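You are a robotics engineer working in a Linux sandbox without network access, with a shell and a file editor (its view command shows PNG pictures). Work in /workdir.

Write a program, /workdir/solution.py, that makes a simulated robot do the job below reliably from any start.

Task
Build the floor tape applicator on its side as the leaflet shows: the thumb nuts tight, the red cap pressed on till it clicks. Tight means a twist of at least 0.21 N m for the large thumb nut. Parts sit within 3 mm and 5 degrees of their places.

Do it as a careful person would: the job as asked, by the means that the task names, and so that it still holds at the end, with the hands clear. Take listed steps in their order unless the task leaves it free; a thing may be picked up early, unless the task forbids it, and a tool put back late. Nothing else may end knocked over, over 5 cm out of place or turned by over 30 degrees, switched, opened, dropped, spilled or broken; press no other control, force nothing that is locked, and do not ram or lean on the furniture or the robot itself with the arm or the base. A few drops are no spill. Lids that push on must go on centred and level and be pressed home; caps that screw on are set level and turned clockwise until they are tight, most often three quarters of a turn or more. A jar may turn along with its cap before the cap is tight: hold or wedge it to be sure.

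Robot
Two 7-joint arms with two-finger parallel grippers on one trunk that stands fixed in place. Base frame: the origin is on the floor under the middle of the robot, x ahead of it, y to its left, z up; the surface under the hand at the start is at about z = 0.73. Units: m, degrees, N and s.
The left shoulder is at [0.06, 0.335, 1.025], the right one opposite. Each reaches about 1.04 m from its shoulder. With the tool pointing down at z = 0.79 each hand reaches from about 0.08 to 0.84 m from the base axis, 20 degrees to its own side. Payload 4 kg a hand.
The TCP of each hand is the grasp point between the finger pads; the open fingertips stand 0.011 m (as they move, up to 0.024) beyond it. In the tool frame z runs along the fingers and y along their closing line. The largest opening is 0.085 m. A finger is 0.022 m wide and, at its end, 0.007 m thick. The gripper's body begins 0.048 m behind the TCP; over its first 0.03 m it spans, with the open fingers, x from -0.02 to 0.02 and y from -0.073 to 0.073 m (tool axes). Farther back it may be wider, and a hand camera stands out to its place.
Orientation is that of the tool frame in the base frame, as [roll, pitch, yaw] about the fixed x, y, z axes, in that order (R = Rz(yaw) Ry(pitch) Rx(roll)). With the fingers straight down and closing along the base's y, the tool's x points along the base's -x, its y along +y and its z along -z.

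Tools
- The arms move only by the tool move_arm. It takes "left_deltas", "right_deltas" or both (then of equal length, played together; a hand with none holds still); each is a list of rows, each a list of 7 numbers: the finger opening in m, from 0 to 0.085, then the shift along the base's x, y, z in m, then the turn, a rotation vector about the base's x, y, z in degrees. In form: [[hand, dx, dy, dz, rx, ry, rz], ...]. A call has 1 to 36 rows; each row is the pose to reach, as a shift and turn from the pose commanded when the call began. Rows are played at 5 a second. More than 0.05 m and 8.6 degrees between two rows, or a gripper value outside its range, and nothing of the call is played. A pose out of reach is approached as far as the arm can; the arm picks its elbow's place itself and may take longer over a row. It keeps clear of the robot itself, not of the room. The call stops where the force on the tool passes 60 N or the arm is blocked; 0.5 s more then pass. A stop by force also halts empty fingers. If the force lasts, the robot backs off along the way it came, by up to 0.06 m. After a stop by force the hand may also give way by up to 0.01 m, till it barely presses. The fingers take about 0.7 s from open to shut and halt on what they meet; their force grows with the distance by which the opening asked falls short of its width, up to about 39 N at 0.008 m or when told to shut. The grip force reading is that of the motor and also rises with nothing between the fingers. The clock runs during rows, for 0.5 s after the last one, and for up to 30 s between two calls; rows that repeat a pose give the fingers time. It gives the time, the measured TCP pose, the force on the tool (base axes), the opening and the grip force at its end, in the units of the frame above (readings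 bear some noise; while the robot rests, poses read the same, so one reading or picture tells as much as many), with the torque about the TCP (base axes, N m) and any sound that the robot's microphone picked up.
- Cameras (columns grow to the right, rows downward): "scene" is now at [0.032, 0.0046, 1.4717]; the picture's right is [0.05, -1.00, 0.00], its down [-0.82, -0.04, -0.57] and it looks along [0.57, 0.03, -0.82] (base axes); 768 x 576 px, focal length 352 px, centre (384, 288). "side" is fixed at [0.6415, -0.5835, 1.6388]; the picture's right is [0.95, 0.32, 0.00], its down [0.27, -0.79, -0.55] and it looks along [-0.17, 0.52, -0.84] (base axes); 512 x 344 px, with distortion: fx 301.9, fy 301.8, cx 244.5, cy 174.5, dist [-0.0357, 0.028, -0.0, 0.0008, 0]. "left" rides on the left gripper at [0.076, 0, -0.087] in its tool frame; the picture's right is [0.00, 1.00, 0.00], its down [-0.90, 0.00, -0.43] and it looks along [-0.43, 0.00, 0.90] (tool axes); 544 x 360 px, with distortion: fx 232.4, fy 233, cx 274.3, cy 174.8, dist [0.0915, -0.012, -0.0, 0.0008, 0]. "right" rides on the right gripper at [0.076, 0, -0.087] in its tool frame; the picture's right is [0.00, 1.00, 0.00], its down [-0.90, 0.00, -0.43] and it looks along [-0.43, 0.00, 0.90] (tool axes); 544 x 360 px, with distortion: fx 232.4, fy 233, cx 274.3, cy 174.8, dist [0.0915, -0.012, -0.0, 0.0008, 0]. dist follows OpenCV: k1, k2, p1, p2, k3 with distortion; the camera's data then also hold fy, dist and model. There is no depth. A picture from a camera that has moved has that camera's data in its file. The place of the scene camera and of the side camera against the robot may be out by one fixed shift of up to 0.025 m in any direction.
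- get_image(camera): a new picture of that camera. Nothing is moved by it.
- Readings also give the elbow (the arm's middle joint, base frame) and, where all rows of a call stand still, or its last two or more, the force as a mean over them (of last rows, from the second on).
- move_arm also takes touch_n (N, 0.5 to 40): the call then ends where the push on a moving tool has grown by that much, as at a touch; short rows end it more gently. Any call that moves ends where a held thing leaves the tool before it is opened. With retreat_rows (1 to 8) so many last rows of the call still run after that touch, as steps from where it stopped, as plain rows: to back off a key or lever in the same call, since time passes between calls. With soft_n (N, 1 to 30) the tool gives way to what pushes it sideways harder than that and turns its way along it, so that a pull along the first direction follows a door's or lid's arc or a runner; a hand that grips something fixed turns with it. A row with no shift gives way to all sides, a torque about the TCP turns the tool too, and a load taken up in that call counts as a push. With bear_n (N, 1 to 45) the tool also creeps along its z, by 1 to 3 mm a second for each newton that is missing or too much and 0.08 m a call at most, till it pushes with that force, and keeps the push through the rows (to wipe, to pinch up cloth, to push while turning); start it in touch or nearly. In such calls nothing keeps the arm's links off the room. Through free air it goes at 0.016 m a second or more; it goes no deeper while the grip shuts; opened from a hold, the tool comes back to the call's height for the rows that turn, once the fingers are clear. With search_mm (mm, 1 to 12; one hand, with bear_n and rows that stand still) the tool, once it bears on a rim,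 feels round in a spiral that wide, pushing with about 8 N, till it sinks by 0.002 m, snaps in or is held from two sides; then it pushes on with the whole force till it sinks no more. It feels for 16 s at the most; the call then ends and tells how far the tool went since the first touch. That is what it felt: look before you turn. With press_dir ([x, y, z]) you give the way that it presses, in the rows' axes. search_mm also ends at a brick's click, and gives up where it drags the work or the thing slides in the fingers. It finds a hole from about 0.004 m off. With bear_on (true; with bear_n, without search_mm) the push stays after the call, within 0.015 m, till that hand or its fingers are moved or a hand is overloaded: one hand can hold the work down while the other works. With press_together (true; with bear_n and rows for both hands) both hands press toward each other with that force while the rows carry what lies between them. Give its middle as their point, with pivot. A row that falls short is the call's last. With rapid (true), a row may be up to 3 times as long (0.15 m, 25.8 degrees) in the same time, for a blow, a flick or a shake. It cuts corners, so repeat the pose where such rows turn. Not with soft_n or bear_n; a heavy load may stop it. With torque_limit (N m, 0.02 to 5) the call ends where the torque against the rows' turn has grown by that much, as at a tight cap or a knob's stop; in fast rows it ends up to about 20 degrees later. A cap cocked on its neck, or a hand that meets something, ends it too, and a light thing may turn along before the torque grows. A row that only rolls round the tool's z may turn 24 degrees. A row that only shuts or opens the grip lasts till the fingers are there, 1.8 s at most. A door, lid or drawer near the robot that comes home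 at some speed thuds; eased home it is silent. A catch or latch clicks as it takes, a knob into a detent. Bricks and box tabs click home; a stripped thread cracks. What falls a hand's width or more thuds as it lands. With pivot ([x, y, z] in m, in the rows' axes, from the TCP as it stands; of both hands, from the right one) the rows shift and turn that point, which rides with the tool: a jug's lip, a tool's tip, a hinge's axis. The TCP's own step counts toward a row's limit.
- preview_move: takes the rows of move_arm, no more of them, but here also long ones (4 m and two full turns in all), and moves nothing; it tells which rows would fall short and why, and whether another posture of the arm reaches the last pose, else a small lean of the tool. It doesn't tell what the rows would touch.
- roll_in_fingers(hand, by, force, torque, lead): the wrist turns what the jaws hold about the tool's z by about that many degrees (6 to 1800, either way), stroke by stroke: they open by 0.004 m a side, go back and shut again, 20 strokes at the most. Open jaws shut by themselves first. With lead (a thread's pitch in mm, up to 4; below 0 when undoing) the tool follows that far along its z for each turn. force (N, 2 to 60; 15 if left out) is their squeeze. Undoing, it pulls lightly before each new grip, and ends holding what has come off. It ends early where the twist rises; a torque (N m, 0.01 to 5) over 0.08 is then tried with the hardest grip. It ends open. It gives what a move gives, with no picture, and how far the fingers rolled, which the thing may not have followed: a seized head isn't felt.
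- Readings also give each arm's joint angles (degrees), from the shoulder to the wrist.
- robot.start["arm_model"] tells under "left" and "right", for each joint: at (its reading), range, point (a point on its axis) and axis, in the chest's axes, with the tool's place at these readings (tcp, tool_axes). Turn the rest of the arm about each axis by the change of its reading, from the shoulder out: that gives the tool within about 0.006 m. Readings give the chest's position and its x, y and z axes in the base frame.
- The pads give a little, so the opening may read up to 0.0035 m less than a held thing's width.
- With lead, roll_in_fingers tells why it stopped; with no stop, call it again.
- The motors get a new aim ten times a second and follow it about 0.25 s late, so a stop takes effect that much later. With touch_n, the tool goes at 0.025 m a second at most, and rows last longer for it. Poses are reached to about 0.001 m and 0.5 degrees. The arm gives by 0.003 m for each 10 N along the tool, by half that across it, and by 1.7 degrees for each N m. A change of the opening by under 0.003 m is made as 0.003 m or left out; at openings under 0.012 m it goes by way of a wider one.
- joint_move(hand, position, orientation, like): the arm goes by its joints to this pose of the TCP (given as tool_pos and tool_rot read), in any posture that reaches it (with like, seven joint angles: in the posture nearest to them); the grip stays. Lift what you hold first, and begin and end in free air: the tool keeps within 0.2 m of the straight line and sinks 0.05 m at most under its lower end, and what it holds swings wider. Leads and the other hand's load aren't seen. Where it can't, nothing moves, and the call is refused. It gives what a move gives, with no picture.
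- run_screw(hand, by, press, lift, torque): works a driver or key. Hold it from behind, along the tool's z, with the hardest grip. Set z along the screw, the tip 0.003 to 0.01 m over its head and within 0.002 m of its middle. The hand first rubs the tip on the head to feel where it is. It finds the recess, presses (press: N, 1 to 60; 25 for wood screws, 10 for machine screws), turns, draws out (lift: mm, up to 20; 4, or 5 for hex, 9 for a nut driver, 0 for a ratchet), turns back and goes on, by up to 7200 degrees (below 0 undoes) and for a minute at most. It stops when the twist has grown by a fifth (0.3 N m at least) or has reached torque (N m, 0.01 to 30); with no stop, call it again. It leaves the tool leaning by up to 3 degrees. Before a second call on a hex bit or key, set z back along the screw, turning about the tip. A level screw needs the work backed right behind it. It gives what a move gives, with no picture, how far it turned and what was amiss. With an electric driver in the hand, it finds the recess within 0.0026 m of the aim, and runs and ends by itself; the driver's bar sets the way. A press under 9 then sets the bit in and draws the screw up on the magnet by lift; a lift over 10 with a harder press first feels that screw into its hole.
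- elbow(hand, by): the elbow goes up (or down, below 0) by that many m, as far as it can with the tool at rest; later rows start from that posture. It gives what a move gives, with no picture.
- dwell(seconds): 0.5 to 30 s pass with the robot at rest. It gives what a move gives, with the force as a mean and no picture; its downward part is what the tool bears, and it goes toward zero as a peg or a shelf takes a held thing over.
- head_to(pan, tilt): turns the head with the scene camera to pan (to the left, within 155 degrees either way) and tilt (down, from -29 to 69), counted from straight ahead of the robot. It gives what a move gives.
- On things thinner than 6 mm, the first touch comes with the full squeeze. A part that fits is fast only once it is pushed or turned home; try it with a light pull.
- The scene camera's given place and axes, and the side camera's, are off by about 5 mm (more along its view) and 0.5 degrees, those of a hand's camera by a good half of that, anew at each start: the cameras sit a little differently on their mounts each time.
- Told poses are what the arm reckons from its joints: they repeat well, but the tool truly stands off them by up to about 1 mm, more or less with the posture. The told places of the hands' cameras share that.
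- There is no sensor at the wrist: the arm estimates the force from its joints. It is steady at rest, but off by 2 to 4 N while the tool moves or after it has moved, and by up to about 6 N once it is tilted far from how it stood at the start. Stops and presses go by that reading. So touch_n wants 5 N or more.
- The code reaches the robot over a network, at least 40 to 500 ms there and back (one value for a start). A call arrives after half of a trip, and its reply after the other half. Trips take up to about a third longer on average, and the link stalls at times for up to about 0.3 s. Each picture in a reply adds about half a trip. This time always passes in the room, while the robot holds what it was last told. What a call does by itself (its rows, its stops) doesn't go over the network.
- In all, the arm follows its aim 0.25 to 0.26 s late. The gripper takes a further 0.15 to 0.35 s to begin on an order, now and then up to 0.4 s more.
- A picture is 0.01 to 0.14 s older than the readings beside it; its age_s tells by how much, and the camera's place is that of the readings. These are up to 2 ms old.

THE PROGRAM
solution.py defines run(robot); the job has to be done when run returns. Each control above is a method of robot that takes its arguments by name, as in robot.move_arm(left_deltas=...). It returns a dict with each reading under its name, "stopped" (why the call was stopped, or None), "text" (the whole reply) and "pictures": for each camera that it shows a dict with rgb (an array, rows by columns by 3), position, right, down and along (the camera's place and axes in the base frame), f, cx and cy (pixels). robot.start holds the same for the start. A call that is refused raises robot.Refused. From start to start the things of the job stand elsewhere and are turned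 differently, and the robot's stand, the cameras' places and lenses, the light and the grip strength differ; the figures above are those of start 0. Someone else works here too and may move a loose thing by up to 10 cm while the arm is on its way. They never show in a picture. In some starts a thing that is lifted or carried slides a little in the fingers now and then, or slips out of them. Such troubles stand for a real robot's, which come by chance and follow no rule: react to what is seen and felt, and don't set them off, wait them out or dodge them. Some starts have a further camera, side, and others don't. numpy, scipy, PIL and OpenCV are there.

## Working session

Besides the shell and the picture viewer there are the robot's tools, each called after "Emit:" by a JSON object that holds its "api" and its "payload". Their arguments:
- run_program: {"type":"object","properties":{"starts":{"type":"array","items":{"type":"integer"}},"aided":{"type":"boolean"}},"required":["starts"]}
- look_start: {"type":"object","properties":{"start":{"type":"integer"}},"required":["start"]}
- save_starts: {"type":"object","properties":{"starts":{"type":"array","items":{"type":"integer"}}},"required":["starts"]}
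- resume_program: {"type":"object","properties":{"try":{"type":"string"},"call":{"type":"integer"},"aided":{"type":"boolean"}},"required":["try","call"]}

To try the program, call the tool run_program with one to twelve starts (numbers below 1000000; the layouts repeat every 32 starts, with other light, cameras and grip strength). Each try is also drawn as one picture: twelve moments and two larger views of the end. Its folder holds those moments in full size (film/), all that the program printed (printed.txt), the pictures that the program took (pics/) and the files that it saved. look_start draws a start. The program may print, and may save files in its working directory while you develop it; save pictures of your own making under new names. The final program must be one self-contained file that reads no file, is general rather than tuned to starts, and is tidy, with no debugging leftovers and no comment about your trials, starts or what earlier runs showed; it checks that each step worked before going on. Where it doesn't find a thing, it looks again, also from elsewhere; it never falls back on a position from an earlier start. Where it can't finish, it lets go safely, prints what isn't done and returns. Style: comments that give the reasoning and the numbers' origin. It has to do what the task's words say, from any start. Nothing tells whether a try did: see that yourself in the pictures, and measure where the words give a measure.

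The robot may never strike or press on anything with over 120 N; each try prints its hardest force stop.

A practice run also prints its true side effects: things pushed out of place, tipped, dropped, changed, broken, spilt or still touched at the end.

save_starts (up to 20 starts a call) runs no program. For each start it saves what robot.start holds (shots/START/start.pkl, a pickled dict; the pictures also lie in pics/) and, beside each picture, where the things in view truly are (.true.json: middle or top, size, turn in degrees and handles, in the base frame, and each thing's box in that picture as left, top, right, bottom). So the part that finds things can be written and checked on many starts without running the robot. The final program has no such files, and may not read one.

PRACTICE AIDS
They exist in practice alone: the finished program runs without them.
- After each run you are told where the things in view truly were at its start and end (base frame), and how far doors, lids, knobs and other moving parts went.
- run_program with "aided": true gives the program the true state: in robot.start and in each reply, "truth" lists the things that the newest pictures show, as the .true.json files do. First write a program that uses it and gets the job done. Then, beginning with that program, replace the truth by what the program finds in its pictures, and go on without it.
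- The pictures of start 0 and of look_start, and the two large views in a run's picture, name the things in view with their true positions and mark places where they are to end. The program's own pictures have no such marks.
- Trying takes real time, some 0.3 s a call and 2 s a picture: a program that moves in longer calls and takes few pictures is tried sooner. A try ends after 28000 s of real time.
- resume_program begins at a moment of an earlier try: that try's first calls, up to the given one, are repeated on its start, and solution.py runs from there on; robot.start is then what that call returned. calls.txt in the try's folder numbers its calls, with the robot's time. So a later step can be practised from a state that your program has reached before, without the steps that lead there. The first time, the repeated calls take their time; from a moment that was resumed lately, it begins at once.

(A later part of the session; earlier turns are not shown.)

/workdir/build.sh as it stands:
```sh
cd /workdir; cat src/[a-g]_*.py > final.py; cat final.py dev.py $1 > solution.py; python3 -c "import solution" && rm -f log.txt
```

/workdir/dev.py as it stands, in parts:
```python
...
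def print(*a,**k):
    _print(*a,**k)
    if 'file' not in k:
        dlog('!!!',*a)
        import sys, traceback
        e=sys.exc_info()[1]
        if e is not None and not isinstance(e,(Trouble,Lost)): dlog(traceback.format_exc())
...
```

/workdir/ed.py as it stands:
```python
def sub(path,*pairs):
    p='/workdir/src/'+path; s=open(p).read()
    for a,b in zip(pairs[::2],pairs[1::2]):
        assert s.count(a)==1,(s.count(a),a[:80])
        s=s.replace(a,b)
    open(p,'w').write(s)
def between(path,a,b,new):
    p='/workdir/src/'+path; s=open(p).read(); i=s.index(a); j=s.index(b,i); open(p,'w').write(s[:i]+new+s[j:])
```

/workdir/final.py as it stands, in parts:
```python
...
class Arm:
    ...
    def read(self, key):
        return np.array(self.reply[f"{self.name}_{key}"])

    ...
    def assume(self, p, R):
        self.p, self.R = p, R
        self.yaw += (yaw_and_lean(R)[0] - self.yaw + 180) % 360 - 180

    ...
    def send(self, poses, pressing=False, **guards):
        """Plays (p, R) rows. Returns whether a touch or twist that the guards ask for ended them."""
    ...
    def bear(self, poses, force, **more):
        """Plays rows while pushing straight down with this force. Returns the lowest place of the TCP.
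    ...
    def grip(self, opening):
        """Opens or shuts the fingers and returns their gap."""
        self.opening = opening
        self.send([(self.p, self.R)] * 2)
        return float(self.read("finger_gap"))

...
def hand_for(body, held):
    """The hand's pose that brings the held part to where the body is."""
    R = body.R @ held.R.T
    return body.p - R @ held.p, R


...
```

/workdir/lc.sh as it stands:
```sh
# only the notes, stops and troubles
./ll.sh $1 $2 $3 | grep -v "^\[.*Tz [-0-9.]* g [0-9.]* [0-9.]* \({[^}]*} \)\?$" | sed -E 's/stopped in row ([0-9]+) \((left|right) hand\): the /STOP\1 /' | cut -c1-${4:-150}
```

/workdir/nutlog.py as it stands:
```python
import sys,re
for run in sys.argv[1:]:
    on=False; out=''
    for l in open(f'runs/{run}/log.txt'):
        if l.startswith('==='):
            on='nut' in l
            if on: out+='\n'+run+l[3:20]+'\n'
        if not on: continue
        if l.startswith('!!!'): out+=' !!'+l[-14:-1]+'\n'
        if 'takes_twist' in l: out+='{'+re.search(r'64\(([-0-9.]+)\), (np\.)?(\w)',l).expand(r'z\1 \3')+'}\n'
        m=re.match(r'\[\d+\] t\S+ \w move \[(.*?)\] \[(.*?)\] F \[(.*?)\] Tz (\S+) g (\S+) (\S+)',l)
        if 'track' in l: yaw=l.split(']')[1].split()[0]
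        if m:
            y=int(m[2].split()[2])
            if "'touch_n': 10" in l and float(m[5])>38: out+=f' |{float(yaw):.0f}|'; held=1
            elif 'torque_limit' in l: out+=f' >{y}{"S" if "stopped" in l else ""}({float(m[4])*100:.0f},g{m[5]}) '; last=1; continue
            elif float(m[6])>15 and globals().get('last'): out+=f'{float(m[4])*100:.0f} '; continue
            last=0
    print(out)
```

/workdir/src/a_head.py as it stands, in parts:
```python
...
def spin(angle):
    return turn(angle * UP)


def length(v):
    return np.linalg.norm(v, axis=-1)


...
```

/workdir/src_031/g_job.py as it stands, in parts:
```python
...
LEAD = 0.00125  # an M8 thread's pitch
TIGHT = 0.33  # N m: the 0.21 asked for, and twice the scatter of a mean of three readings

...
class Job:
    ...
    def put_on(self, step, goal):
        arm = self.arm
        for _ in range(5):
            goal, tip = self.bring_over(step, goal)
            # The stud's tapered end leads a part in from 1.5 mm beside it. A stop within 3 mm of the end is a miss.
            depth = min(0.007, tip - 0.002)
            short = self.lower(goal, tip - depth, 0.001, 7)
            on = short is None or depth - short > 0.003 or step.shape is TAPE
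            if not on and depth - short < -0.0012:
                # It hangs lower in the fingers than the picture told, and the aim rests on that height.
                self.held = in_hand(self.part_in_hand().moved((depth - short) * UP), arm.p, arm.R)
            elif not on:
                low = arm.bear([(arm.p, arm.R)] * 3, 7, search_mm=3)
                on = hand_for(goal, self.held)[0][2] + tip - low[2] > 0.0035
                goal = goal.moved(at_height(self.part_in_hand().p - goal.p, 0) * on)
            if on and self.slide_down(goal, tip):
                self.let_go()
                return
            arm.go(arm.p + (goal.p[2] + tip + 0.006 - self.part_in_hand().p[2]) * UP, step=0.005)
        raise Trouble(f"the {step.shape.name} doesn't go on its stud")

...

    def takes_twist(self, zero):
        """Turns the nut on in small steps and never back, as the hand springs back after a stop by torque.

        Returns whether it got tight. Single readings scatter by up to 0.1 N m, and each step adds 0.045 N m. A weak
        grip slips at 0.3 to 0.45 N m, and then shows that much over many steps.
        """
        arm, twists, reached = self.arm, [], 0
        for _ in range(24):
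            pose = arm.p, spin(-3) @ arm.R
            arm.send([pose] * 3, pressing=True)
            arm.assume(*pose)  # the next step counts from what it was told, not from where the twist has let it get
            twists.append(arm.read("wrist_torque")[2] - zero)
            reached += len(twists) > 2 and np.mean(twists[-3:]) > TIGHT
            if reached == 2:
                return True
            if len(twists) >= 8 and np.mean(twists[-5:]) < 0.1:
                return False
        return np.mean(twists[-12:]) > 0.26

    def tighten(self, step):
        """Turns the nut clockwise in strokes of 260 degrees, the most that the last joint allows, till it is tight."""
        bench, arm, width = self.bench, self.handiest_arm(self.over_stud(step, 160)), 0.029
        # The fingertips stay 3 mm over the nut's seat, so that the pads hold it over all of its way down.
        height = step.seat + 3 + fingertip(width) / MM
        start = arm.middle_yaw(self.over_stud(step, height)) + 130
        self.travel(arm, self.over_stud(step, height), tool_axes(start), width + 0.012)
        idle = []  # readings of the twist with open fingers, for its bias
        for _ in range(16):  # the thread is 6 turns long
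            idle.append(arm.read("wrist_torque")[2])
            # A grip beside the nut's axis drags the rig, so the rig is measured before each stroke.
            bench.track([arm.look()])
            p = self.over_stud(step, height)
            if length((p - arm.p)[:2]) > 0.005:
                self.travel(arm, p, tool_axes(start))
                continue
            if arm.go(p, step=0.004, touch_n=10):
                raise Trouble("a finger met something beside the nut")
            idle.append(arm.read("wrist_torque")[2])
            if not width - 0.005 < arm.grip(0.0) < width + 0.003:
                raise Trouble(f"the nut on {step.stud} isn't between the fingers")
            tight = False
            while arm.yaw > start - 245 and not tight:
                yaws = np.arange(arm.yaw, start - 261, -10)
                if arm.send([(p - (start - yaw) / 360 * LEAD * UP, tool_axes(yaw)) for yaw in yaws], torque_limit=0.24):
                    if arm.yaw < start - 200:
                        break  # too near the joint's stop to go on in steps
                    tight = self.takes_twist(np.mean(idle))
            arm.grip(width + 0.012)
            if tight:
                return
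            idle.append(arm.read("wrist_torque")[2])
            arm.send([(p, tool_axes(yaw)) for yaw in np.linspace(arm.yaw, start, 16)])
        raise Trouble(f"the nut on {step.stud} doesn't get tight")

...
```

```bash
cd /workdir && export OMP_NUM_THREADS=1 && sed -i '$d' src/a_head.py && sed -i '/if DEBUG/d' src/d_view.py && cat > x.py <<'EOF'
from ed import *
between('g_job.py','    def takes_twist','    def tighten','''    def twist_taken(self, zero):
        """Turns the nut on in small steps and never back, as the hand springs back after a stop by torque.

        Returns the twist that the nut took, or 0 if it still runs free. Single readings scatter by up to 0.1 N m, and
        each step adds 0.045 N m. A weak grip rides over the ribs of a tight nut, one in 9 steps: the twist then rises
        and falls, and the nut keeps the highest.
        """
        arm, twists = self.arm, []
        for _ in range(27):
            pose = arm.p, spin(-3) @ arm.R
            arm.send([pose] * 3, pressing=True)
            arm.assume(*pose)  # the next step counts from what it was told, not from where the twist has let it get
            twists.append(arm.read("wrist_torque")[2] - zero)
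            if len(twists) >= 4 and np.mean(twists[-4:]) > TIGHT + 0.05:  # so few readings need a wider margin
                return np.mean(twists[-4:])
            if len(twists) >= 9 and np.mean(twists) < 0.09:  # a free nut shows up to 0.07
                return 0.0
        return np.mean(sorted(twists)[-9:])

''')
sub('g_job.py','''TIGHT = 0.33  # N m: the 0.21 asked for, and twice the scatter of a mean of three readings''','''TIGHT = 0.28  # N m: the 0.21 asked for, and the 0.07 by which the highest third of the readings may be too high''',
'''        idle = []  # readings of the twist with open fingers, for its bias
''','''        idle, taken = [], [0.0]  # the twist as read with open fingers, which is its bias, and as taken by the nut
''','''                    tight = self.takes_twist(np.mean(idle))
            arm.grip(width + 0.012)
            if tight:
                return
''','''                    taken.append(self.twist_taken(np.mean(idle)))
                    done = max(taken) > TIGHT or np.count_nonzero(taken) == 3  # by then the grip has given its all
            arm.grip(width + 0.012)
            if done:
                if max(taken) < TIGHT:
                    print(f"The nut on {step.stud} may not be tight: the fingers slip on it at {max(taken):.2f} N m.")
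                return
''','''            tight = False
            while arm.yaw > start - 245 and not tight:''','''            done = False
            while arm.yaw > start - 245 and not done:''',
'''                low = arm.bear([(arm.p, arm.R)] * 3, 7, search_mm=3)
                on = hand_for(goal, self.held)[0][2] + tip - low[2] > 0.0035
''','''                off = arm.bear([(arm.p, arm.R)] * 3, 7, search_mm=3) - hand_for(goal, self.held)[0]
                on = tip - off[2] > 0.0035 and length(off[:2]) < 0.006  # further off, it has slid down beside the stud
''')
EOF
python3 x.py && ./build.sh && for s in 16 17 18 19 20; do echo "-- $s"; grep -B1 "search_mm" runs/031_start$s/log.txt | grep -v "^--" | awk 'NR%2{a=$0;next}{print a; print $0}' | sed -E 's/ J \[[^]]*\] Ey [-0-9.]+//; s/F \[.*\} / /' | cut -c1-170 | head -12; done
```

```text
Traceback (most recent call last):
  File "<string>", line 1, in <module>
    import solution
  File "/workdir/solution.py", line 2076, in <module>
    _wrap(Job,'takes_twist',lambda s,a,r:(round(a[0],2),r))
    ~~~~~^^^^^^^^^^^^^^^^^^^^^^^^^^^^^^^^^^^^^^^^^^^^^^^^^^
  File "/workdir/solution.py", line 2055, in _wrap
    f=getattr(cls,name)
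AttributeError: type object 'Job' has no attribute 'takes_twist'
```

```bash
cd /workdir && export OMP_NUM_THREADS=1 && sed -i "s/_wrap(Job,'takes_twist',lambda s,a,r:(round(a\[0\],2),r))/_wrap(Job,'twist_taken',lambda s,a,r:f'z{a[0]:.2f} ={r:.2f}')/" dev.py && sed -i "s/^        m=re.match/        if 'twist_taken' in l: out+='{'+' '.join(l.split()[2:4])+'}\\\\n'\n        m=re.match/" nutlog.py && ./build.sh && for s in 16 17 18 19; do echo "-- $s"; grep "===\|search_mm" runs/031_start$s/log.txt | grep -B1 search_mm | grep -v "^--" | sed -E 's/ J \[[^]]*\] Ey [-0-9.]+//; s/F \[.*\} / /' | cut -c1-230 | head -12; done; ./lc.sh 031_start17 3 5 | grep -v "# track"
```

```text
-- 16
=== 13 red cap S call 329 t629.5
[346] t673.5 r move [527.7  -8.  869.1] [180 -18 120]   ['the right tool went since the first touch: [-0.0083, -0.0079, -0.0045]']
-- 17
=== 10 washer A call 307 t518.9
[325] t551.1 r move [489.6  -0.4 858.1] [180   0 -30]  stopped in row 3 (right hand): it sank and bears again, or is held fro ['the right tool went since the first touch: [-0.0003, 0.0003, -0.0115]']
=== 14 thumb nut A call 408 t664.1
[424] t690.3 r move [490.1  -0.1 870.6] [180   0 -30]  stopped in row 3 (right hand): it sank and bears again, or is held fro ['the right tool went since the first touch: [0.0003, -0.0006, -0.0057]']
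=== 15 thumb nut P call 914 t1452.5
[931] t1480.1 r move [ 475.4 -172.2  870.1] [-180    0   70]  stopped in row 3 (right hand): it sank and bears again, or is held fro ['the right tool went since the first touch: [-0.0015, -0.0002, -0.0057]']
=== 16 thumb nut H call 1164 t1853.7
[1181] t1884.9 r move [593.2  10.1 871.3] [180 -12 -51]  stopped in row 3 (right hand): it sank and bears again, or is held fro ['the right tool went since the first touch: [-0.0007, -0.0001, -0.0063]']
-- 18
=== 11 washer P call 284 t489.1
[301] t520.1 r move [434.8 -81.3 859. ] [180  -1  29]  stopped in row 3 (right hand): it sank and bears again, or is held fro ['the right tool went since the first touch: [-0.0028, -0.0013, 0.0001]']
=== 13 red cap S call 328 t555.9
[346] t586.9 r move [536.3   1.1 863.3] [180 -12 120]  stopped in row 3 (right hand): it sank and bears again, or is held fro ['the right tool went since the first touch: [-0.0001, -0.0001, -0.0074]']
=== 16 thumb nut H call 609 t1079.8
[628] t1119.6 r move [539.3  97.1 865.7] [-180   38  -89]  stopped in row 3 (right hand): it sank and bears again, or is held fro ['the right tool went since the first touch: [-0.0017, -0.0036, -0.0079]']
-- 19
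=== 13 red cap S call 342 t571.4
[359] t601.5 r move [534.7 -92.7 861.4] [180   0 121]  stopped in row 3 (right hand): it sank and bears again, or is held fro ['the right tool went since the first touch: [-0.0008, -0.001, -0.0088]']
=== 3 tape roll S call 112 t204.0
 # choose tape roll [465.8 -464.4 765.3]  right pitch 0 d6 p6 cost 0.53 direct True 
 # choose tape roll [465.2 -463.6 765.3]  right pitch 0 d6 p6 cost 0.32 direct True 
 # take held [-0. -46. 60.4] ax[0.0, 0.0, -1.0]
[122] t218.4 r [510.6 -463.7 823.4] [90] F [-0.1 0.3 1. ] Tz 0.08 g 0.0 17.5 STOP2 held thing left the tool; the comma 
!!! tape roll on S: the right arm was stopped: STOP2 held thing left the tool; the commanded pose is now the measured one
 # add_found ('tape roll', ('tape roll [467.4 -463.9 765.3] ax[-0.0, -0.0, 1.0]', ''))
 # choose tape roll [467.4 -463.9 765.3] ax[-0.0, -0.0, 1.0] right pitch 0 d6 p6 cost 0.54 direct True 
 # choose tape roll [467.6 -463.9 765.3] ax[-0.0, -0.0, 1.0] right pitch 0 d6 p6 cost 0.54 direct True 
 # take held [0. -46. 60.4] ax[-0.0, -0.0, -1.0]
 # measure_held slid[] q1.59 [0.5 -44.8 61.5] ax[-0.002, -0.021, -1.0] 
 # measure_held slid[] q1.61 [-0. -44.9 61.5] ax[-0.001, -0.02, -1.0] 
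 # on_stud 1.75
 # look_at_seat (True, array([-0.9, 0.5, -0.3]), '')
=== 4 spacer A call 155 t272.7
 # choose spacer [723.7 76.8 759.6] ax[-0.02, -0.01, 1.0] left pitch 12 d10 p6 cost 0.83 direct True 
 # choose spacer [722.2 75.6 761.3] ax[-0.0, -0.0, 1.0] left pitch -12 d10 p6 cost 0.69 direct True 
 # take held [-6.4 0. 44.8] ax[0.208, 0.0, -0.978]
 # measure_held slid[] q1.24 [-8.1 0.3 44.7] ax[0.218, -0.002, -0.976] 
 # measure_held slid[] q1.22 [-7.7 0.1 44.6] ax[0.216, 0.002, -0.977] 
 # on_stud 0.65
 # on_stud 0.72
 # look_at_seat (True, array([0.1, 0.2, -0.1]), '')
=== 5 spool hub S call 179 t312.5
 # choose spool hub [636. -454.9 760.8] ax[0.01, -0.03, 1.0] right pitch 0 d6 p6 cost 0.47 direct True 
 # choose spool hub [628.3 -455.6 764.8] ax[-0.0, 0.0, 1.0] right pitch 0 d6 p6 cost 0.25 direct True 
 # take held [0. 0. 60.3] ax[0.0, 0.0, -1.0]
[189] t327.9 r [628.2 -455.4 875.3] [81] F [-0.2 0.3 1.8] Tz -0.05 g 0.0 18.8 STOP4 held thing left the tool; the comma 
!!! spool hub on S: the right arm was stopped: STOP4 held thing left the tool; the commanded pose is now the measured one
 # add_found ('spool hub', ('spool hub [628.4 -455.7 764.8] ax[0.0, -0.0, 1.0]', ''))
 # choose spool hub [628.4 -455.7 764.8] ax[0.0, -0.0, 1.0] right pitch 0 d6 p6 cost 0.46 direct True 
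 # choose spool hub [628.4 -455.8 764.8] ax[0.0, -0.0, 1.0] right pitch 0 d6 p6 cost 0.46 direct True 
 # take held [0. -0. 60.3] ax[0.0, -0.0, -1.0]
 # measure_held slid[] q1.66 [-0.2 0.3 60.6] ax[-0.001, -0.002, -1.0] 
 # measure_held slid[] q1.74 [-0.5 0.2 60.6] ax[0.001, 0.0, -1.0] 
 # on_stud 1.81
 # look_at_seat (True, array([-0.3, 0.2, -0.1]), '')
```

```bash
cd /workdir && cat src/b_shapes.py; sed -n 130,283p src/d_view.py
```

```text
# ----------------------------------------------------------------------------------------------------------------------
# Shapes
# ----------------------------------------------------------------------------------------------------------------------

# A prism from z0 to z1 over all that lies within r of the line a-b: a cylinder if a = b, else a bar with round ends.
Solid = namedtuple("Solid", "colour r z0 z1 a b axes")


def solid(colour, r, z0, z1, a=(0, 0), b=None, axes=EYE):
    return Solid(colour, r * MM, z0 * MM, z1 * MM, np.array(a) * MM, np.array(a if b is None else b) * MM, axes)


def nearest_on(p, a, b):
    """The point of the line piece a-b that is nearest to p."""
    d = b - a
    return a + np.clip(((p - a) * d).sum(-1) / ((d * d).sum(-1) + 1e-12), 0, 1)[..., None] * d


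def inside(solids, points):
    found = np.zeros(points.shape[:-1], bool)
    for s in solids:
        q = points @ s.axes
        found |= (length(q[..., :2] - nearest_on(q[..., :2], s.a, s.b)) < s.r) & (q[..., 2] > s.z0) & (q[..., 2] < s.z1)
    return found


def outline(s, r, step):
    """Points round a solid's centre line at the distance r, with their outward normals."""
    count = int(np.clip(2 * np.pi * r / step, 12 if r > 0.003 else 6, 48))
    angles = np.arange(count) * 2 * np.pi / count
    normals = np.column_stack([np.cos(angles), np.sin(angles)])
    points = np.where((normals @ (s.b - s.a) > 0)[:, None], s.b, s.a) + r * normals
    along = np.linspace(s.a, s.b, int(length(s.b - s.a) / step) + 2)[1:-1]
    across = np.tile(unit(s.b - s.a)[::-1] * [1, -1], (len(along), 1))
    points = np.vstack([points, along + r * across, along - r * across])
    return np.pad(points, ((0, 0), (0, 1))), np.pad(np.vstack([normals, across, -across]), ((0, 0), (0, 1)))


class Shape:
    """A union of solids. A solid that lies within an earlier one marks a bore or a ring of another colour on its ends.

    skin: points on the surface with normals and colours. rims: points on the solids' end edges, with the normals of
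    the wall and of the end face that meet there and the wall's height.
    """

    def __init__(self, name, *solids, step=4.0):
        self.name, self.solids = name, solids
        step *= MM
        hair = 0.2 * MM
        skin, rims = [], []
        for i, s in enumerate(solids):
            others = solids[:i] + solids[i + 1:]
            points, normals = outline(s, s.r, step)
            layers = int((s.z1 - s.z0) / step) + 1
            patches = [(points + (s.z0 + (k + 0.5) * (s.z1 - s.z0) / layers) * UP, normals) for k in range(layers)]
            for z, side in ((s.z0, -UP), (s.z1, UP)):
                for r in np.arange(s.r - min(step, s.r) / 2, 0, -step * 0.8):
                    ring = outline(s, r, step)[0] + z * UP
                    patches.append((ring, np.tile(side, (len(ring), 1))))
                rim, wall, face = (points + z * UP) @ s.axes.T, normals @ s.axes.T, s.axes @ side
                beside = rim + hair * (wall - face)
                seen = ~inside(others, rim + hair * (face - wall)) & ~inside([o for o in others if o.colour == s.colour], beside)
                rims.append(np.column_stack([rim, wall, np.tile(face, (len(rim), 1)),
                                             ~inside(others, beside) * (s.z1 - s.z0), np.full(len(rim), i)])[seen])
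            for points, normals in patches:
                points, normals = points @ s.axes.T, normals @ s.axes.T
                seen = ~inside(others, points + hair * normals) & ~inside(solids[i + 1:], points - hair * normals)
                skin.append(np.column_stack([points, normals, np.full(len(points), i)])[seen])
        self.skin, self.rims = np.vstack(skin), np.vstack(rims)
        self.colours = np.array([s.colour for s in solids])
        self.hulls = [np.vstack([outline(s, s.r + MM, 0.008)[0] + z * UP for z in (s.z0, s.z1)]) @ s.axes.T for s in solids]
        low, high = self.rims[:, :3].min(0), self.rims[:, :3].max(0)
        self.middle, self.reach, self.height = (low + high) / 2, length(high - low) / 2, high[2]


class Body:
    """A shape at a place: p is the origin of its solids and R its axes."""

    def __init__(self, shape, p, R=EYE):
        self.shape, self.p, self.R = shape, np.array(p, float), R
        self.axis = R[:, 2]
        self.middle = self.p + R @ shape.middle

    def point(self, local):
        return self.p + np.asarray(local) @ self.R.T

    def local(self, points):
        return (points - self.p) @ self.R

    def carry(self, body):
        """A body that is given in this one's axes, as it stands in the room."""
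        return Body(body.shape, self.point(body.p), self.R @ body.R)

    def moved(self, shift, rotation=EYE, about=None):
        about = self.middle if about is None else about
        return Body(self.shape, about + shift + rotation @ (self.p - about), rotation @ self.R)

    def surface(self):
        return self.point(np.vstack([self.shape.skin[:, :3], self.shape.rims[:, :3]]))

    def lit(self, colour):
        """Which of the skin's points face up and have this colour."""
        skin = self.shape.skin
        return (skin[:, 3:6] @ self.R[2] > 0.5) & (self.shape.colours[skin[:, 6].astype(int)] == colour)

    def hides(self, points, eye, margin=-0.4 * MM):
        """Which points this body covers from the eye. It is taken a little thinner so as not to hide its own skin."""
        hidden = np.zeros(len(points), bool)
        near = length(nearest_on(self.middle, points, eye) - self.middle) < self.shape.reach + abs(margin)
        for s in self.shape.solids if near.any() else ():
            axes = self.R @ s.axes
            start, way = (points[near] - self.p) @ axes, (eye - points[near]) @ axes
            t = (np.array([s.z0 - margin, s.z1 + margin]) - start[:, 2:]) / (way[:, 2:] + 1e-12)
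            t0, t1 = np.clip(t.min(1), 0, 1), np.clip(t.max(1), 0, 1)
            q0, q1 = start[:, :2] + t0[:, None] * way[:, :2], start[:, :2] + t1[:, None] * way[:, :2]
            q = nearest_on(nearest_on((q0 + q1) / 2, s.a, s.b), q0, q1)
            hidden[near] |= (t1 > t0) & (length(q - nearest_on(q, s.a, s.b)) < s.r + margin)
        return hidden

    def edges(self, eye):
        """The edges that face the eye: points, directions, outward normals, the seen width of the wall beside a crease
        (infinite where the edge has none beside it) and the solid's number."""
        rims = self.shape.rims
        points, wall, face = self.point(rims[:, :3]), rims[:, 3:6] @ self.R.T, rims[:, 6:9] @ self.R.T
        sight = unit(eye - points)
        wall_seen, face_seen = (sight * wall).sum(1), (sight * face).sum(1)
        crease = (wall_seen > 0) & (face_seen > 0) & (rims[:, 9] > 0)
        outward = np.where((face_seen > 0)[:, None], wall, wall + face)
        rows = [np.column_stack([points, np.cross(wall, face), outward, np.where(crease, rims[:, 9] * wall_seen, np.inf),
                                 rims[:, 10]])[(face_seen > 0) | ((wall_seen > 0) & (rims[:, 9] > 0))]]
        for i, s in enumerate(self.shape.solids):
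            axes = self.R @ s.axes
            heights = np.linspace(s.z0, s.z1, int((s.z1 - s.z0) / 0.004) + 2)[1:-1]
            for end in (s.a, s.b)[:1 + any(s.a != s.b)]:
                to_eye = ((eye - self.p) @ axes)[:2] - end
                spread = np.degrees(np.arccos(min(s.r / (length(to_eye) + 1e-9), 1)))
                for normal in (spin(heading(to_eye) + side * spread)[:, 0] for side in (-1, 1) if spread > 0):
                    line = self.p + (np.append(end, 0) + s.r * normal + heights[:, None] * UP) @ axes.T
                    rows.append(np.column_stack([line, np.tile([*axes[:, 2], *axes @ normal, np.inf, i], (len(line), 1))]))
        rows = np.vstack(rows)
        return rows[~self.hides(rows[:, :3], eye)]


# The kit's sizes, measured in calibrated close-ups. Each part's origin is on its bore's axis at its underside.
# Studs: place on the base frame and top above the mat. A takes the wheels, G the guide roller, P the pressure roller,
# S the spool, H and the short pin L the handle. Both frames are bars of radius 14 mm from stud to stud.
STUDS = {"A": (0, 0, 112), "G": (105, -2.3, 97), "P": (180, -4, 112), "S": (95, 95, 106), "H": (-10, 100, 112),
         "L": (-32.6, 122.6, 31)}
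BORE = 4.5


def bars(thickness, *pairs):
    return [solid("orange", 14.2, 0, thickness, STUDS[a][:2], STUDS[b][:2]) for a, b in pairs]


BASE = Shape("base frame", *bars(12, "AP", "PS", "SH", "HA", "HL"), step=5)
FRAME = Shape("side frame", *bars(8, "AP", "PS", "SH", "HA"), step=5)
STUD_SHAPES = {k: Shape("stud " + k, solid("steel", 4, 12, top, (u, v))) for k, (u, v, top) in STUDS.items()}
DISC = Shape("spool disc", solid("dark", 45, 0, 4), solid("dark", 10.5, 4, 20), solid("hole", BORE, 0, 20), step=5)
GUIDE = Shape("guide roller", solid("white", 11, 0, 74), solid("hole", BORE, 0, 74))
WHEEL = Shape("wheel", solid("dark", 29, 3, 13), solid("white", 21, 0, 16), solid(None, BORE, 0, 16))
TAPE = Shape("tape roll", solid("blue", 56, 0, 50), solid(None, 40.5, 0, 50), step=6)  # its card core's bore is 76 mm
SPACER = Shape("spacer", solid("steel", 9, 0, 42), solid("hole", BORE, 0, 42), step=3)
HUB = Shape("spool hub", solid("yellow", 37, 0, 30), solid("yellow", 45, 30, 34), solid("yellow", 11.3, 34, 49),
            solid(None, BORE, 0, 49), step=5)
PRESSURE = Shape("pressure roller", solid("green", 25, 11, 63), solid("steel", 12, 0, 74), solid("hole", BORE, 0, 74))
WASHER = Shape("washer", solid("steel", 10.75, 0, 2), solid(None, 5, 0, 2), step=2.5)
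NUT = Shape("thumb nut", solid("dark", 14.5, 2, 14), solid("brass", 6.2, 0, 14), solid(None, 4.05, 0, 14), step=2.5)
CAP = Shape("red cap", solid("red", 10, 0, 13.7), solid("hole", 4.2, 0, 12), step=2.5)
CAP_HEIGHT = 17  # with its low dome, which shows no edges
CAP_PROFILE = ((10, 0), (10, 13.7), (6, 16.2), (0, CAP_HEIGHT))
# The handle's x runs from its hole for H through its hole for L and on along the grip, which is 37 mm above the foot.
ALONG_X = np.array([[0.0, 0, 1], [1, 0, 0], [0, 1, 0]])
HANDLE = Shape("handle", solid("dark", 14, 0, 74, (0, 0), (32, 0)), solid("dark", 11, 44, 54, (0, 37), axes=ALONG_X),
               solid("dark", 16.3, 54, 157, (0, 37), axes=ALONG_X), solid("hole", BORE, 0, 74),
               solid("hole", BORE, 0, 74, (32, 0)))

        return np.zeros((0, 7))
    steps = np.arange(-reach - 2.5, reach + 2.6, 0.25)
    across = uv[:, None] + steps[:, None] * normal[:, None]
    slope = 4 * ndimage.gaussian_filter1d(sample(view.rgb, across, cv2.INTER_CUBIC), 2.5, axis=1, order=1)  # grey levels a pixel
    strength = slope @ [-1, 0.5, 0.5] / 2.5 if plate else length(slope)  # outward from a plate the red falls
    # Shadows make strong edges too. A true outline has the solid's colour inside it only, a true crease the lit face.
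    credit = np.ones(strength.shape)
    for i, s in enumerate(body.shape.solids if not plate else ()):
        if s.colour:
            own = sample(view.colour(s.colour), across[rows[:, 10] == i])
            credit[rows[:, 10] == i] = 0.3 + np.maximum(np.roll(own, 6, 1) - np.roll(own, -6, 1), 0)
    crease = np.isfinite(rows[:, 9]) & (np.cross(rows[:, 6:9], rows[:, 3:6])[:, 2] ** 2 > 0.5)
    credit[crease] = 0.3 + (slope[crease].sum(2) < 0)
    peaks = (strength >= np.roll(strength, 1, 1)) & (strength >= np.roll(strength, -1, 1))
    best = 10 + (peaks * strength * credit)[:, 10:-10].argmax(1)
    before, peak, after = (strength[np.arange(len(best)), best + i] for i in (-1, 0, 1))
    found = (peak > 4) & (peak >= before) & (peak >= after)  # the grain makes slopes of 1 to 3
    offset = steps[best] + 0.125 * (before - after) / np.minimum(before - 2 * peak + after, -1e-6)
    return np.column_stack([rows[:, :3], uv + np.where(found, offset, np.nan)[:, None] * normal, normal])


def edge_errors(views, bodies, reach, others=()):
    """Matches the edges of bodies that move as one. Returns a function that gives the errors in pixels for any place of
    the first body, and the number of points looked for."""
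    matches = [np.vstack([match_edges(view, body, reach, [o for o in (*bodies, *others) if o is not body])
                          for body in bodies]) for view in views]
    wanted = sum(map(len, matches))
    matches = [rows[np.isfinite(rows[:, 3])] for rows in matches]

    def errors(moved):
        return np.concatenate([((view.project(moved.point(bodies[0].local(rows[:, :3]))) - rows[:, 3:5]) * rows[:, 5:]).sum(1)
                               for view, rows in zip(views, matches)])

    return errors, wanted


def fit(views, body, slack, reaches=(4, 2.5, 1.5), others=(), axes=EYE, about=None, riders=()):
    """Moves a body, with the riders that are given in its own axes, until their edges lie on those in the views.

    slack: how far it may be expected to shift along (mm) and turn about (degrees) the given axes; 0 holds it fixed.
    Returns the body and the share of the edge points that lie within 0.7 px of an edge in the picture.
    """
    slack = np.array(slack, float)
    loose = slack > 0
    prior = 1 / slack[loose] ** 2

    def place(x):
        change = np.zeros(6)
        change[loose] = x
        return body.moved(axes @ change[:3] * MM, turn(axes @ change[3:]), about)

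    x = np.zeros(loose.sum())
    for reach in reaches:
        errors_at, wanted = edge_errors(views, [place(x), *map(place(x).carry, riders)], reach, others)
        for _ in range(3):
            # Gauss-Newton steps with Cauchy weights, so that stray edges count little.
            errors = errors_at(place(x))
            slopes = np.column_stack([(errors_at(place(x + d)) - errors) / 0.05 for d in 0.05 * np.eye(len(x))])
            weights = 1 / (1 + (errors / (0.3 * reach)) ** 2)
            x = x - np.linalg.solve(slopes.T @ (weights[:, None] * slopes) + np.diag(prior),
                                    slopes.T @ (weights * errors) + prior * x)
    return place(x), (abs(errors) < 0.7).sum() / max(wanted, 20)


def overhead(views, colour, cells, others=(), sought=None):
    """A colour's mean over the views at a grid of points, nearer views counting more; 0 where none sees the point."""
    total, weight = 0.0, 0.01
    for view in views:
        uv = view.project(cells)
        seen = sample(view.unexplained(others, sought), uv, cv2.INTER_NEAREST) / length(cells - view.p) ** 3
        total, weight = total + seen * sample(view.colour(colour), uv), weight + seen
    return (total / weight).astype(np.float32)


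CELL = 0.002


def cells_round(p, reach):
    """A level grid round a point, reaching so far along x and y."""
    return grid(*(np.arange(c - r, c + r, CELL) for c, r in zip(p, np.broadcast_to(reach, 2))), [p[2]])[:, :, 0]


def match_plan(image, cells, model, colour, yaws, count=1):
    """Slides and turns a body, as it looks from above in this colour, over an overhead image of that colour.

    Returns the best places as (body, score): the image's mean where the body has the colour less its mean round that.
    """
    points = model.point(model.shape.skin[:, :3])[model.lit(colour)] - model.middle
    half = int(model.shape.reach / CELL) + 6
    best, best_yaw = np.full(image.shape, -1.0), np.zeros(image.shape)
    for yaw in yaws:
        plan = np.zeros((2 * half + 1,) * 2, bool)
        plan[tuple(np.round(half + (points @ spin(yaw).T)[:, :2] / CELL).astype(int).T)] = True
        plan = ndimage.binary_closing(plan, np.ones((3, 3)), 1 + (model.shape.reach > 0.03))
        band = ndimage.binary_dilation(plan, iterations=4) & ~plan
        score = cv2.filter2D(image, -1, plan / plan.sum() - band / band.sum(), borderType=cv2.BORDER_CONSTANT)
        best_yaw[score > best] = yaw
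        best = np.maximum(best, score)
    best[best < ndimage.maximum_filter(best, 9)] = 0
    return [(model.moved(at_height(cells.reshape(-1, 3)[i] - model.middle, 0), spin(best_yaw.flat[i])), best.flat[i])
            for i in np.argsort(-best, None)[:count]]


def calibrate(camera, views, base):
    """Fits the camera's mount and the base frame's place together to the frame's outline in all the views."""
    def place(x):
        camera.mount = np.append(x[4:7] * MM, np.radians(x[7:]))
        for view in views:
            view.remount()
        return base.moved(x[:3] * MM, spin(x[3]))

    x = np.zeros(10)
    for reach in (12, 8, 5, 3, 2, 2):
        errors_at, wanted = edge_errors(views, [place(x)], reach)
        result = least_squares(lambda x: np.append(errors_at(place(x)), x / 50), x, loss="soft_l1", f_scale=0.4)
        x = result.x
    return place(x), (abs(result.fun) < 0.7).sum() / max(wanted, 100)


def likeness(views, masks, body, shifts=np.zeros((1, 3))):
    """For each shift of the body, how well the views' colours agree with it, from 0 to 1: the share of its skin that
    shows its colour, less the share of a band round its outline that does so too."""
    skin = body.shape.skin[::1 + len(body.shape.skin) // 500]
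    points, normals = body.point(skin[:, :3]), skin[:, 3:6] @ body.R.T
    colours = body.shape.colours[skin[:, 6].astype(int)]
    # Steel and white plastic show their colour only where they face the lamps; elsewhere they take the mat's.
    telling = colours.astype(bool) & (~np.isin(colours, ("steel", "white")) | (normals[:, 2] > 0.6))
    sums = {"band": np.zeros((2, len(shifts)))}

    def add(key, view, mask, points, weights, image):
        uv = view.project(points + shifts[:, None])
        weights = weights * sample(mask, uv, cv2.INTER_NEAREST) / (view.pixel_size(body.middle) / MM) ** 2
        sums[key] = sums.get(key, 0) + np.array([(weights * sample(image, uv)).sum(1), weights.sum(1)])

    for view, mask in zip(views, masks):
        facing = (unit(view.p - points) * normals).sum(1)
        shown = telling & (facing > 0.3) & ~body.hides(points, view.p)
        for colour in set(colours[shown]):
            pick = shown & (colours == colour)
            add(colour, view, mask, points[pick], facing[pick], view.colour(colour))
        edges = body.edges(view.p)[::2]
        sight = unit(edges[:, :3] - view.p)
        outward = unit(edges[:, 6:9] - sight * (edges[:, 6:9] * sight).sum(1, keepdims=True))
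        band = edges[:, :3] + (2 * view.pixel_size(body.middle) + 1.5 * MM) * outward
        add("band", view, mask, band[~body.hides(band + 0.3 * unit(band - view.p), view.p, MM)], 1.0,
            view.colour(body.shape.solids[0].colour))
    band = sums.pop("band")
    # The root lets a small telling patch, such as a bore, count beside a large one; the 0.3 asks for some evidence.
    weights = [np.sqrt(seen) for _, seen in sums.values()]
    shares = [good / (seen + 1e-9) for good, seen in sums.values()]
    return sum(w * s for w, s in zip(weights, shares)) / (sum(weights) + 0.3) - band[0] / (band[1] + 1)


def cap_as_seen(cap, views, others):
```

```bash
cd /workdir && awk 'length>120{print FILENAME":"FNR":"length": "$0}' src/*.py; python3 -m pyflakes final.py 2>&1 | head
```

```text
src/b_shapes.py:63:129:                 seen = ~inside(others, rim + hair * (face - wall)) & ~inside([o for o in others if o.colour == s.colour], beside)
src/b_shapes.py:72:124:         self.hulls = [np.vstack([outline(s, s.r + MM, 0.008)[0] + z * UP for z in (s.z0, s.z1)]) @ s.axes.T for s in solids]
src/b_shapes.py:130:121:         rows = [np.column_stack([points, np.cross(wall, face), outward, np.where(crease, rims[:, 9] * wall_seen, np.inf),
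src/b_shapes.py:140:123:                     rows.append(np.column_stack([line, np.tile([*axes[:, 2], *axes @ normal, np.inf, i], (len(line), 1))]))
src/c_arm.py:157:122:         return [(self.p + s * (p - self.p), turn(lean0 + s * (lean - lean0)) @ tool_axes(self.yaw + s * (yaw - self.yaw)))
src/d_view.py:27:121:         self.told_R = Rotation.from_matrix(np.column_stack([picture[k] for k in ("right", "down", "along")])).as_matrix()
src/d_view.py:72:121:             tint = np.maximum(self.tint - self.camera.mat, np.float32([-1.5, -9, -1.2]))  # in deep shade the grain rules
src/d_view.py:115:121:     rows = rows[rows[:, 9] > (reach + 1.5) * view.pixel_size(body.middle)]  # a crease too near the outline would take it
src/d_view.py:133:129:     slope = 4 * ndimage.gaussian_filter1d(sample(view.rgb, across, cv2.INTER_CUBIC), 2.5, axis=1, order=1)  # grey levels a pixel
src/d_view.py:160:126:         return np.concatenate([((view.project(moved.point(bodies[0].local(rows[:, :3]))) - rows[:, 3:5]) * rows[:, 5:]).sum(1)
src/e_bench.py:82:133:         self.table = rectangle_round(largest_patch((overhead(views, "wood", cells) > 0.4) | (beyond(self.mat, cells) < 0.01), cells))
src/e_bench.py:85:131:         white = (overhead(views, "white", cells) > 0.5) & (beyond(self.mat, cells) > -0.06) & (cells[..., 0] > self.base.middle[0])
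src/e_bench.py:101:122:                 bare |= (length((cells - body.middle)[..., :2]) < body.shape.reach + 0.01) & (beyond(self.mat, cells) < 0)
src/f_plan.py:34:123: MAKESHIFTS = ((0, 6, 0), (3, 6, 1.5), (0, 3, 1.5), (4, 3, 2.5), (8, 3, 3.5))  # where room is short: less depth, play, cost
src/f_plan.py:134:123:         return sum(1.5 * ramp(abs(R[:, 1] @ axes[:, 1]), 0.7, 0.95) for place, axes in refused if length(place - p) < 0.03)
src/f_plan.py:211:127:                 cost += max(self.ease(arm, p, R), self.ease(arm, p + stud * (self.bench.mat_z + OVER_ALL - goal.p[2]) * UP, R))
src/f_plan.py:216:124:                     most = 0.012 if not stud else {DISC: 0.042, WHEEL: 0.042, CAP: 0.003, NUT: 0.004}.get(goal.shape, 0.012)
src/f_plan.py:262:125:         manners = ([False], [0], [0, 180]) if part.shape is WASHER else ([False, True], [0, -25, 25, -45], [0, 90, 180, 270])
src/f_plan.py:298:123:         free = np.minimum(ndimage.distance_transform_edt(bare) * CELL + 0.01, ndimage.distance_transform_edt(empty) * CELL)
src/f_plan.py:307:127:             cost = np.where(room > 0.014, 2 * ramp(room, 0.07, 0.014) + 3 * length((spots - bench.base.middle)[:, :2]), np.inf)
src/g_job.py:25:121:     return Body(step.shape, np.array([*STUDS[step.stud][:2], step.seat]) * MM, spin(toward_pin * (step.shape is HANDLE)))
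src/g_job.py:43:126:         points = hand_corners(0, R, 0) if self.held is None else np.vstack([hand_corners(0, R, 0), self.held.surface() @ R.T])
src/g_job.py:99:130:             views += [self.look_from(arm, (0, 0, height), yaw, pitch) for yaw, pitch in ((90, 22), (90, -20), (180, 0), (270, 0))]
src/g_job.py:216:123:         """Takes the step's part so that it can go on its stud, standing it up or handing it over on the way if need be."""
src/g_job.py:234:121:                     if not any(length(body.middle - aim) < 0.1 for body in self.bench.loose if body.shape is step.shape):
src/g_job.py:255:121:             if score < FOUND - 0.2 or length(body.middle - plan.body.middle) > 0.007 or body.axis @ plan.body.axis < 0.9:
src/g_job.py:309:121:             shifts = grid(np.arange(-sideways, sideways + 1, 2), [0], np.arange(-6, 17, 2)).reshape(-1, 3) * MM @ arm.R.T
src/g_job.py:426:123:         """Circles by 1 mm under a light push. The handle is turned to and fro too, for its second hole to find the pin."""
src/g_job.py:456:128:             views.append(arm.look() if yaw is None else self.look_from(arm, (0, 0, 0.19), yaw, centre=bench.base.point(seat.p)))
src/g_job.py:568:121:         """Gets the hand empty and up in free air. What it still holds is put on bare mat, or else where it came from."""
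python3.13: No module named pyflakes
```

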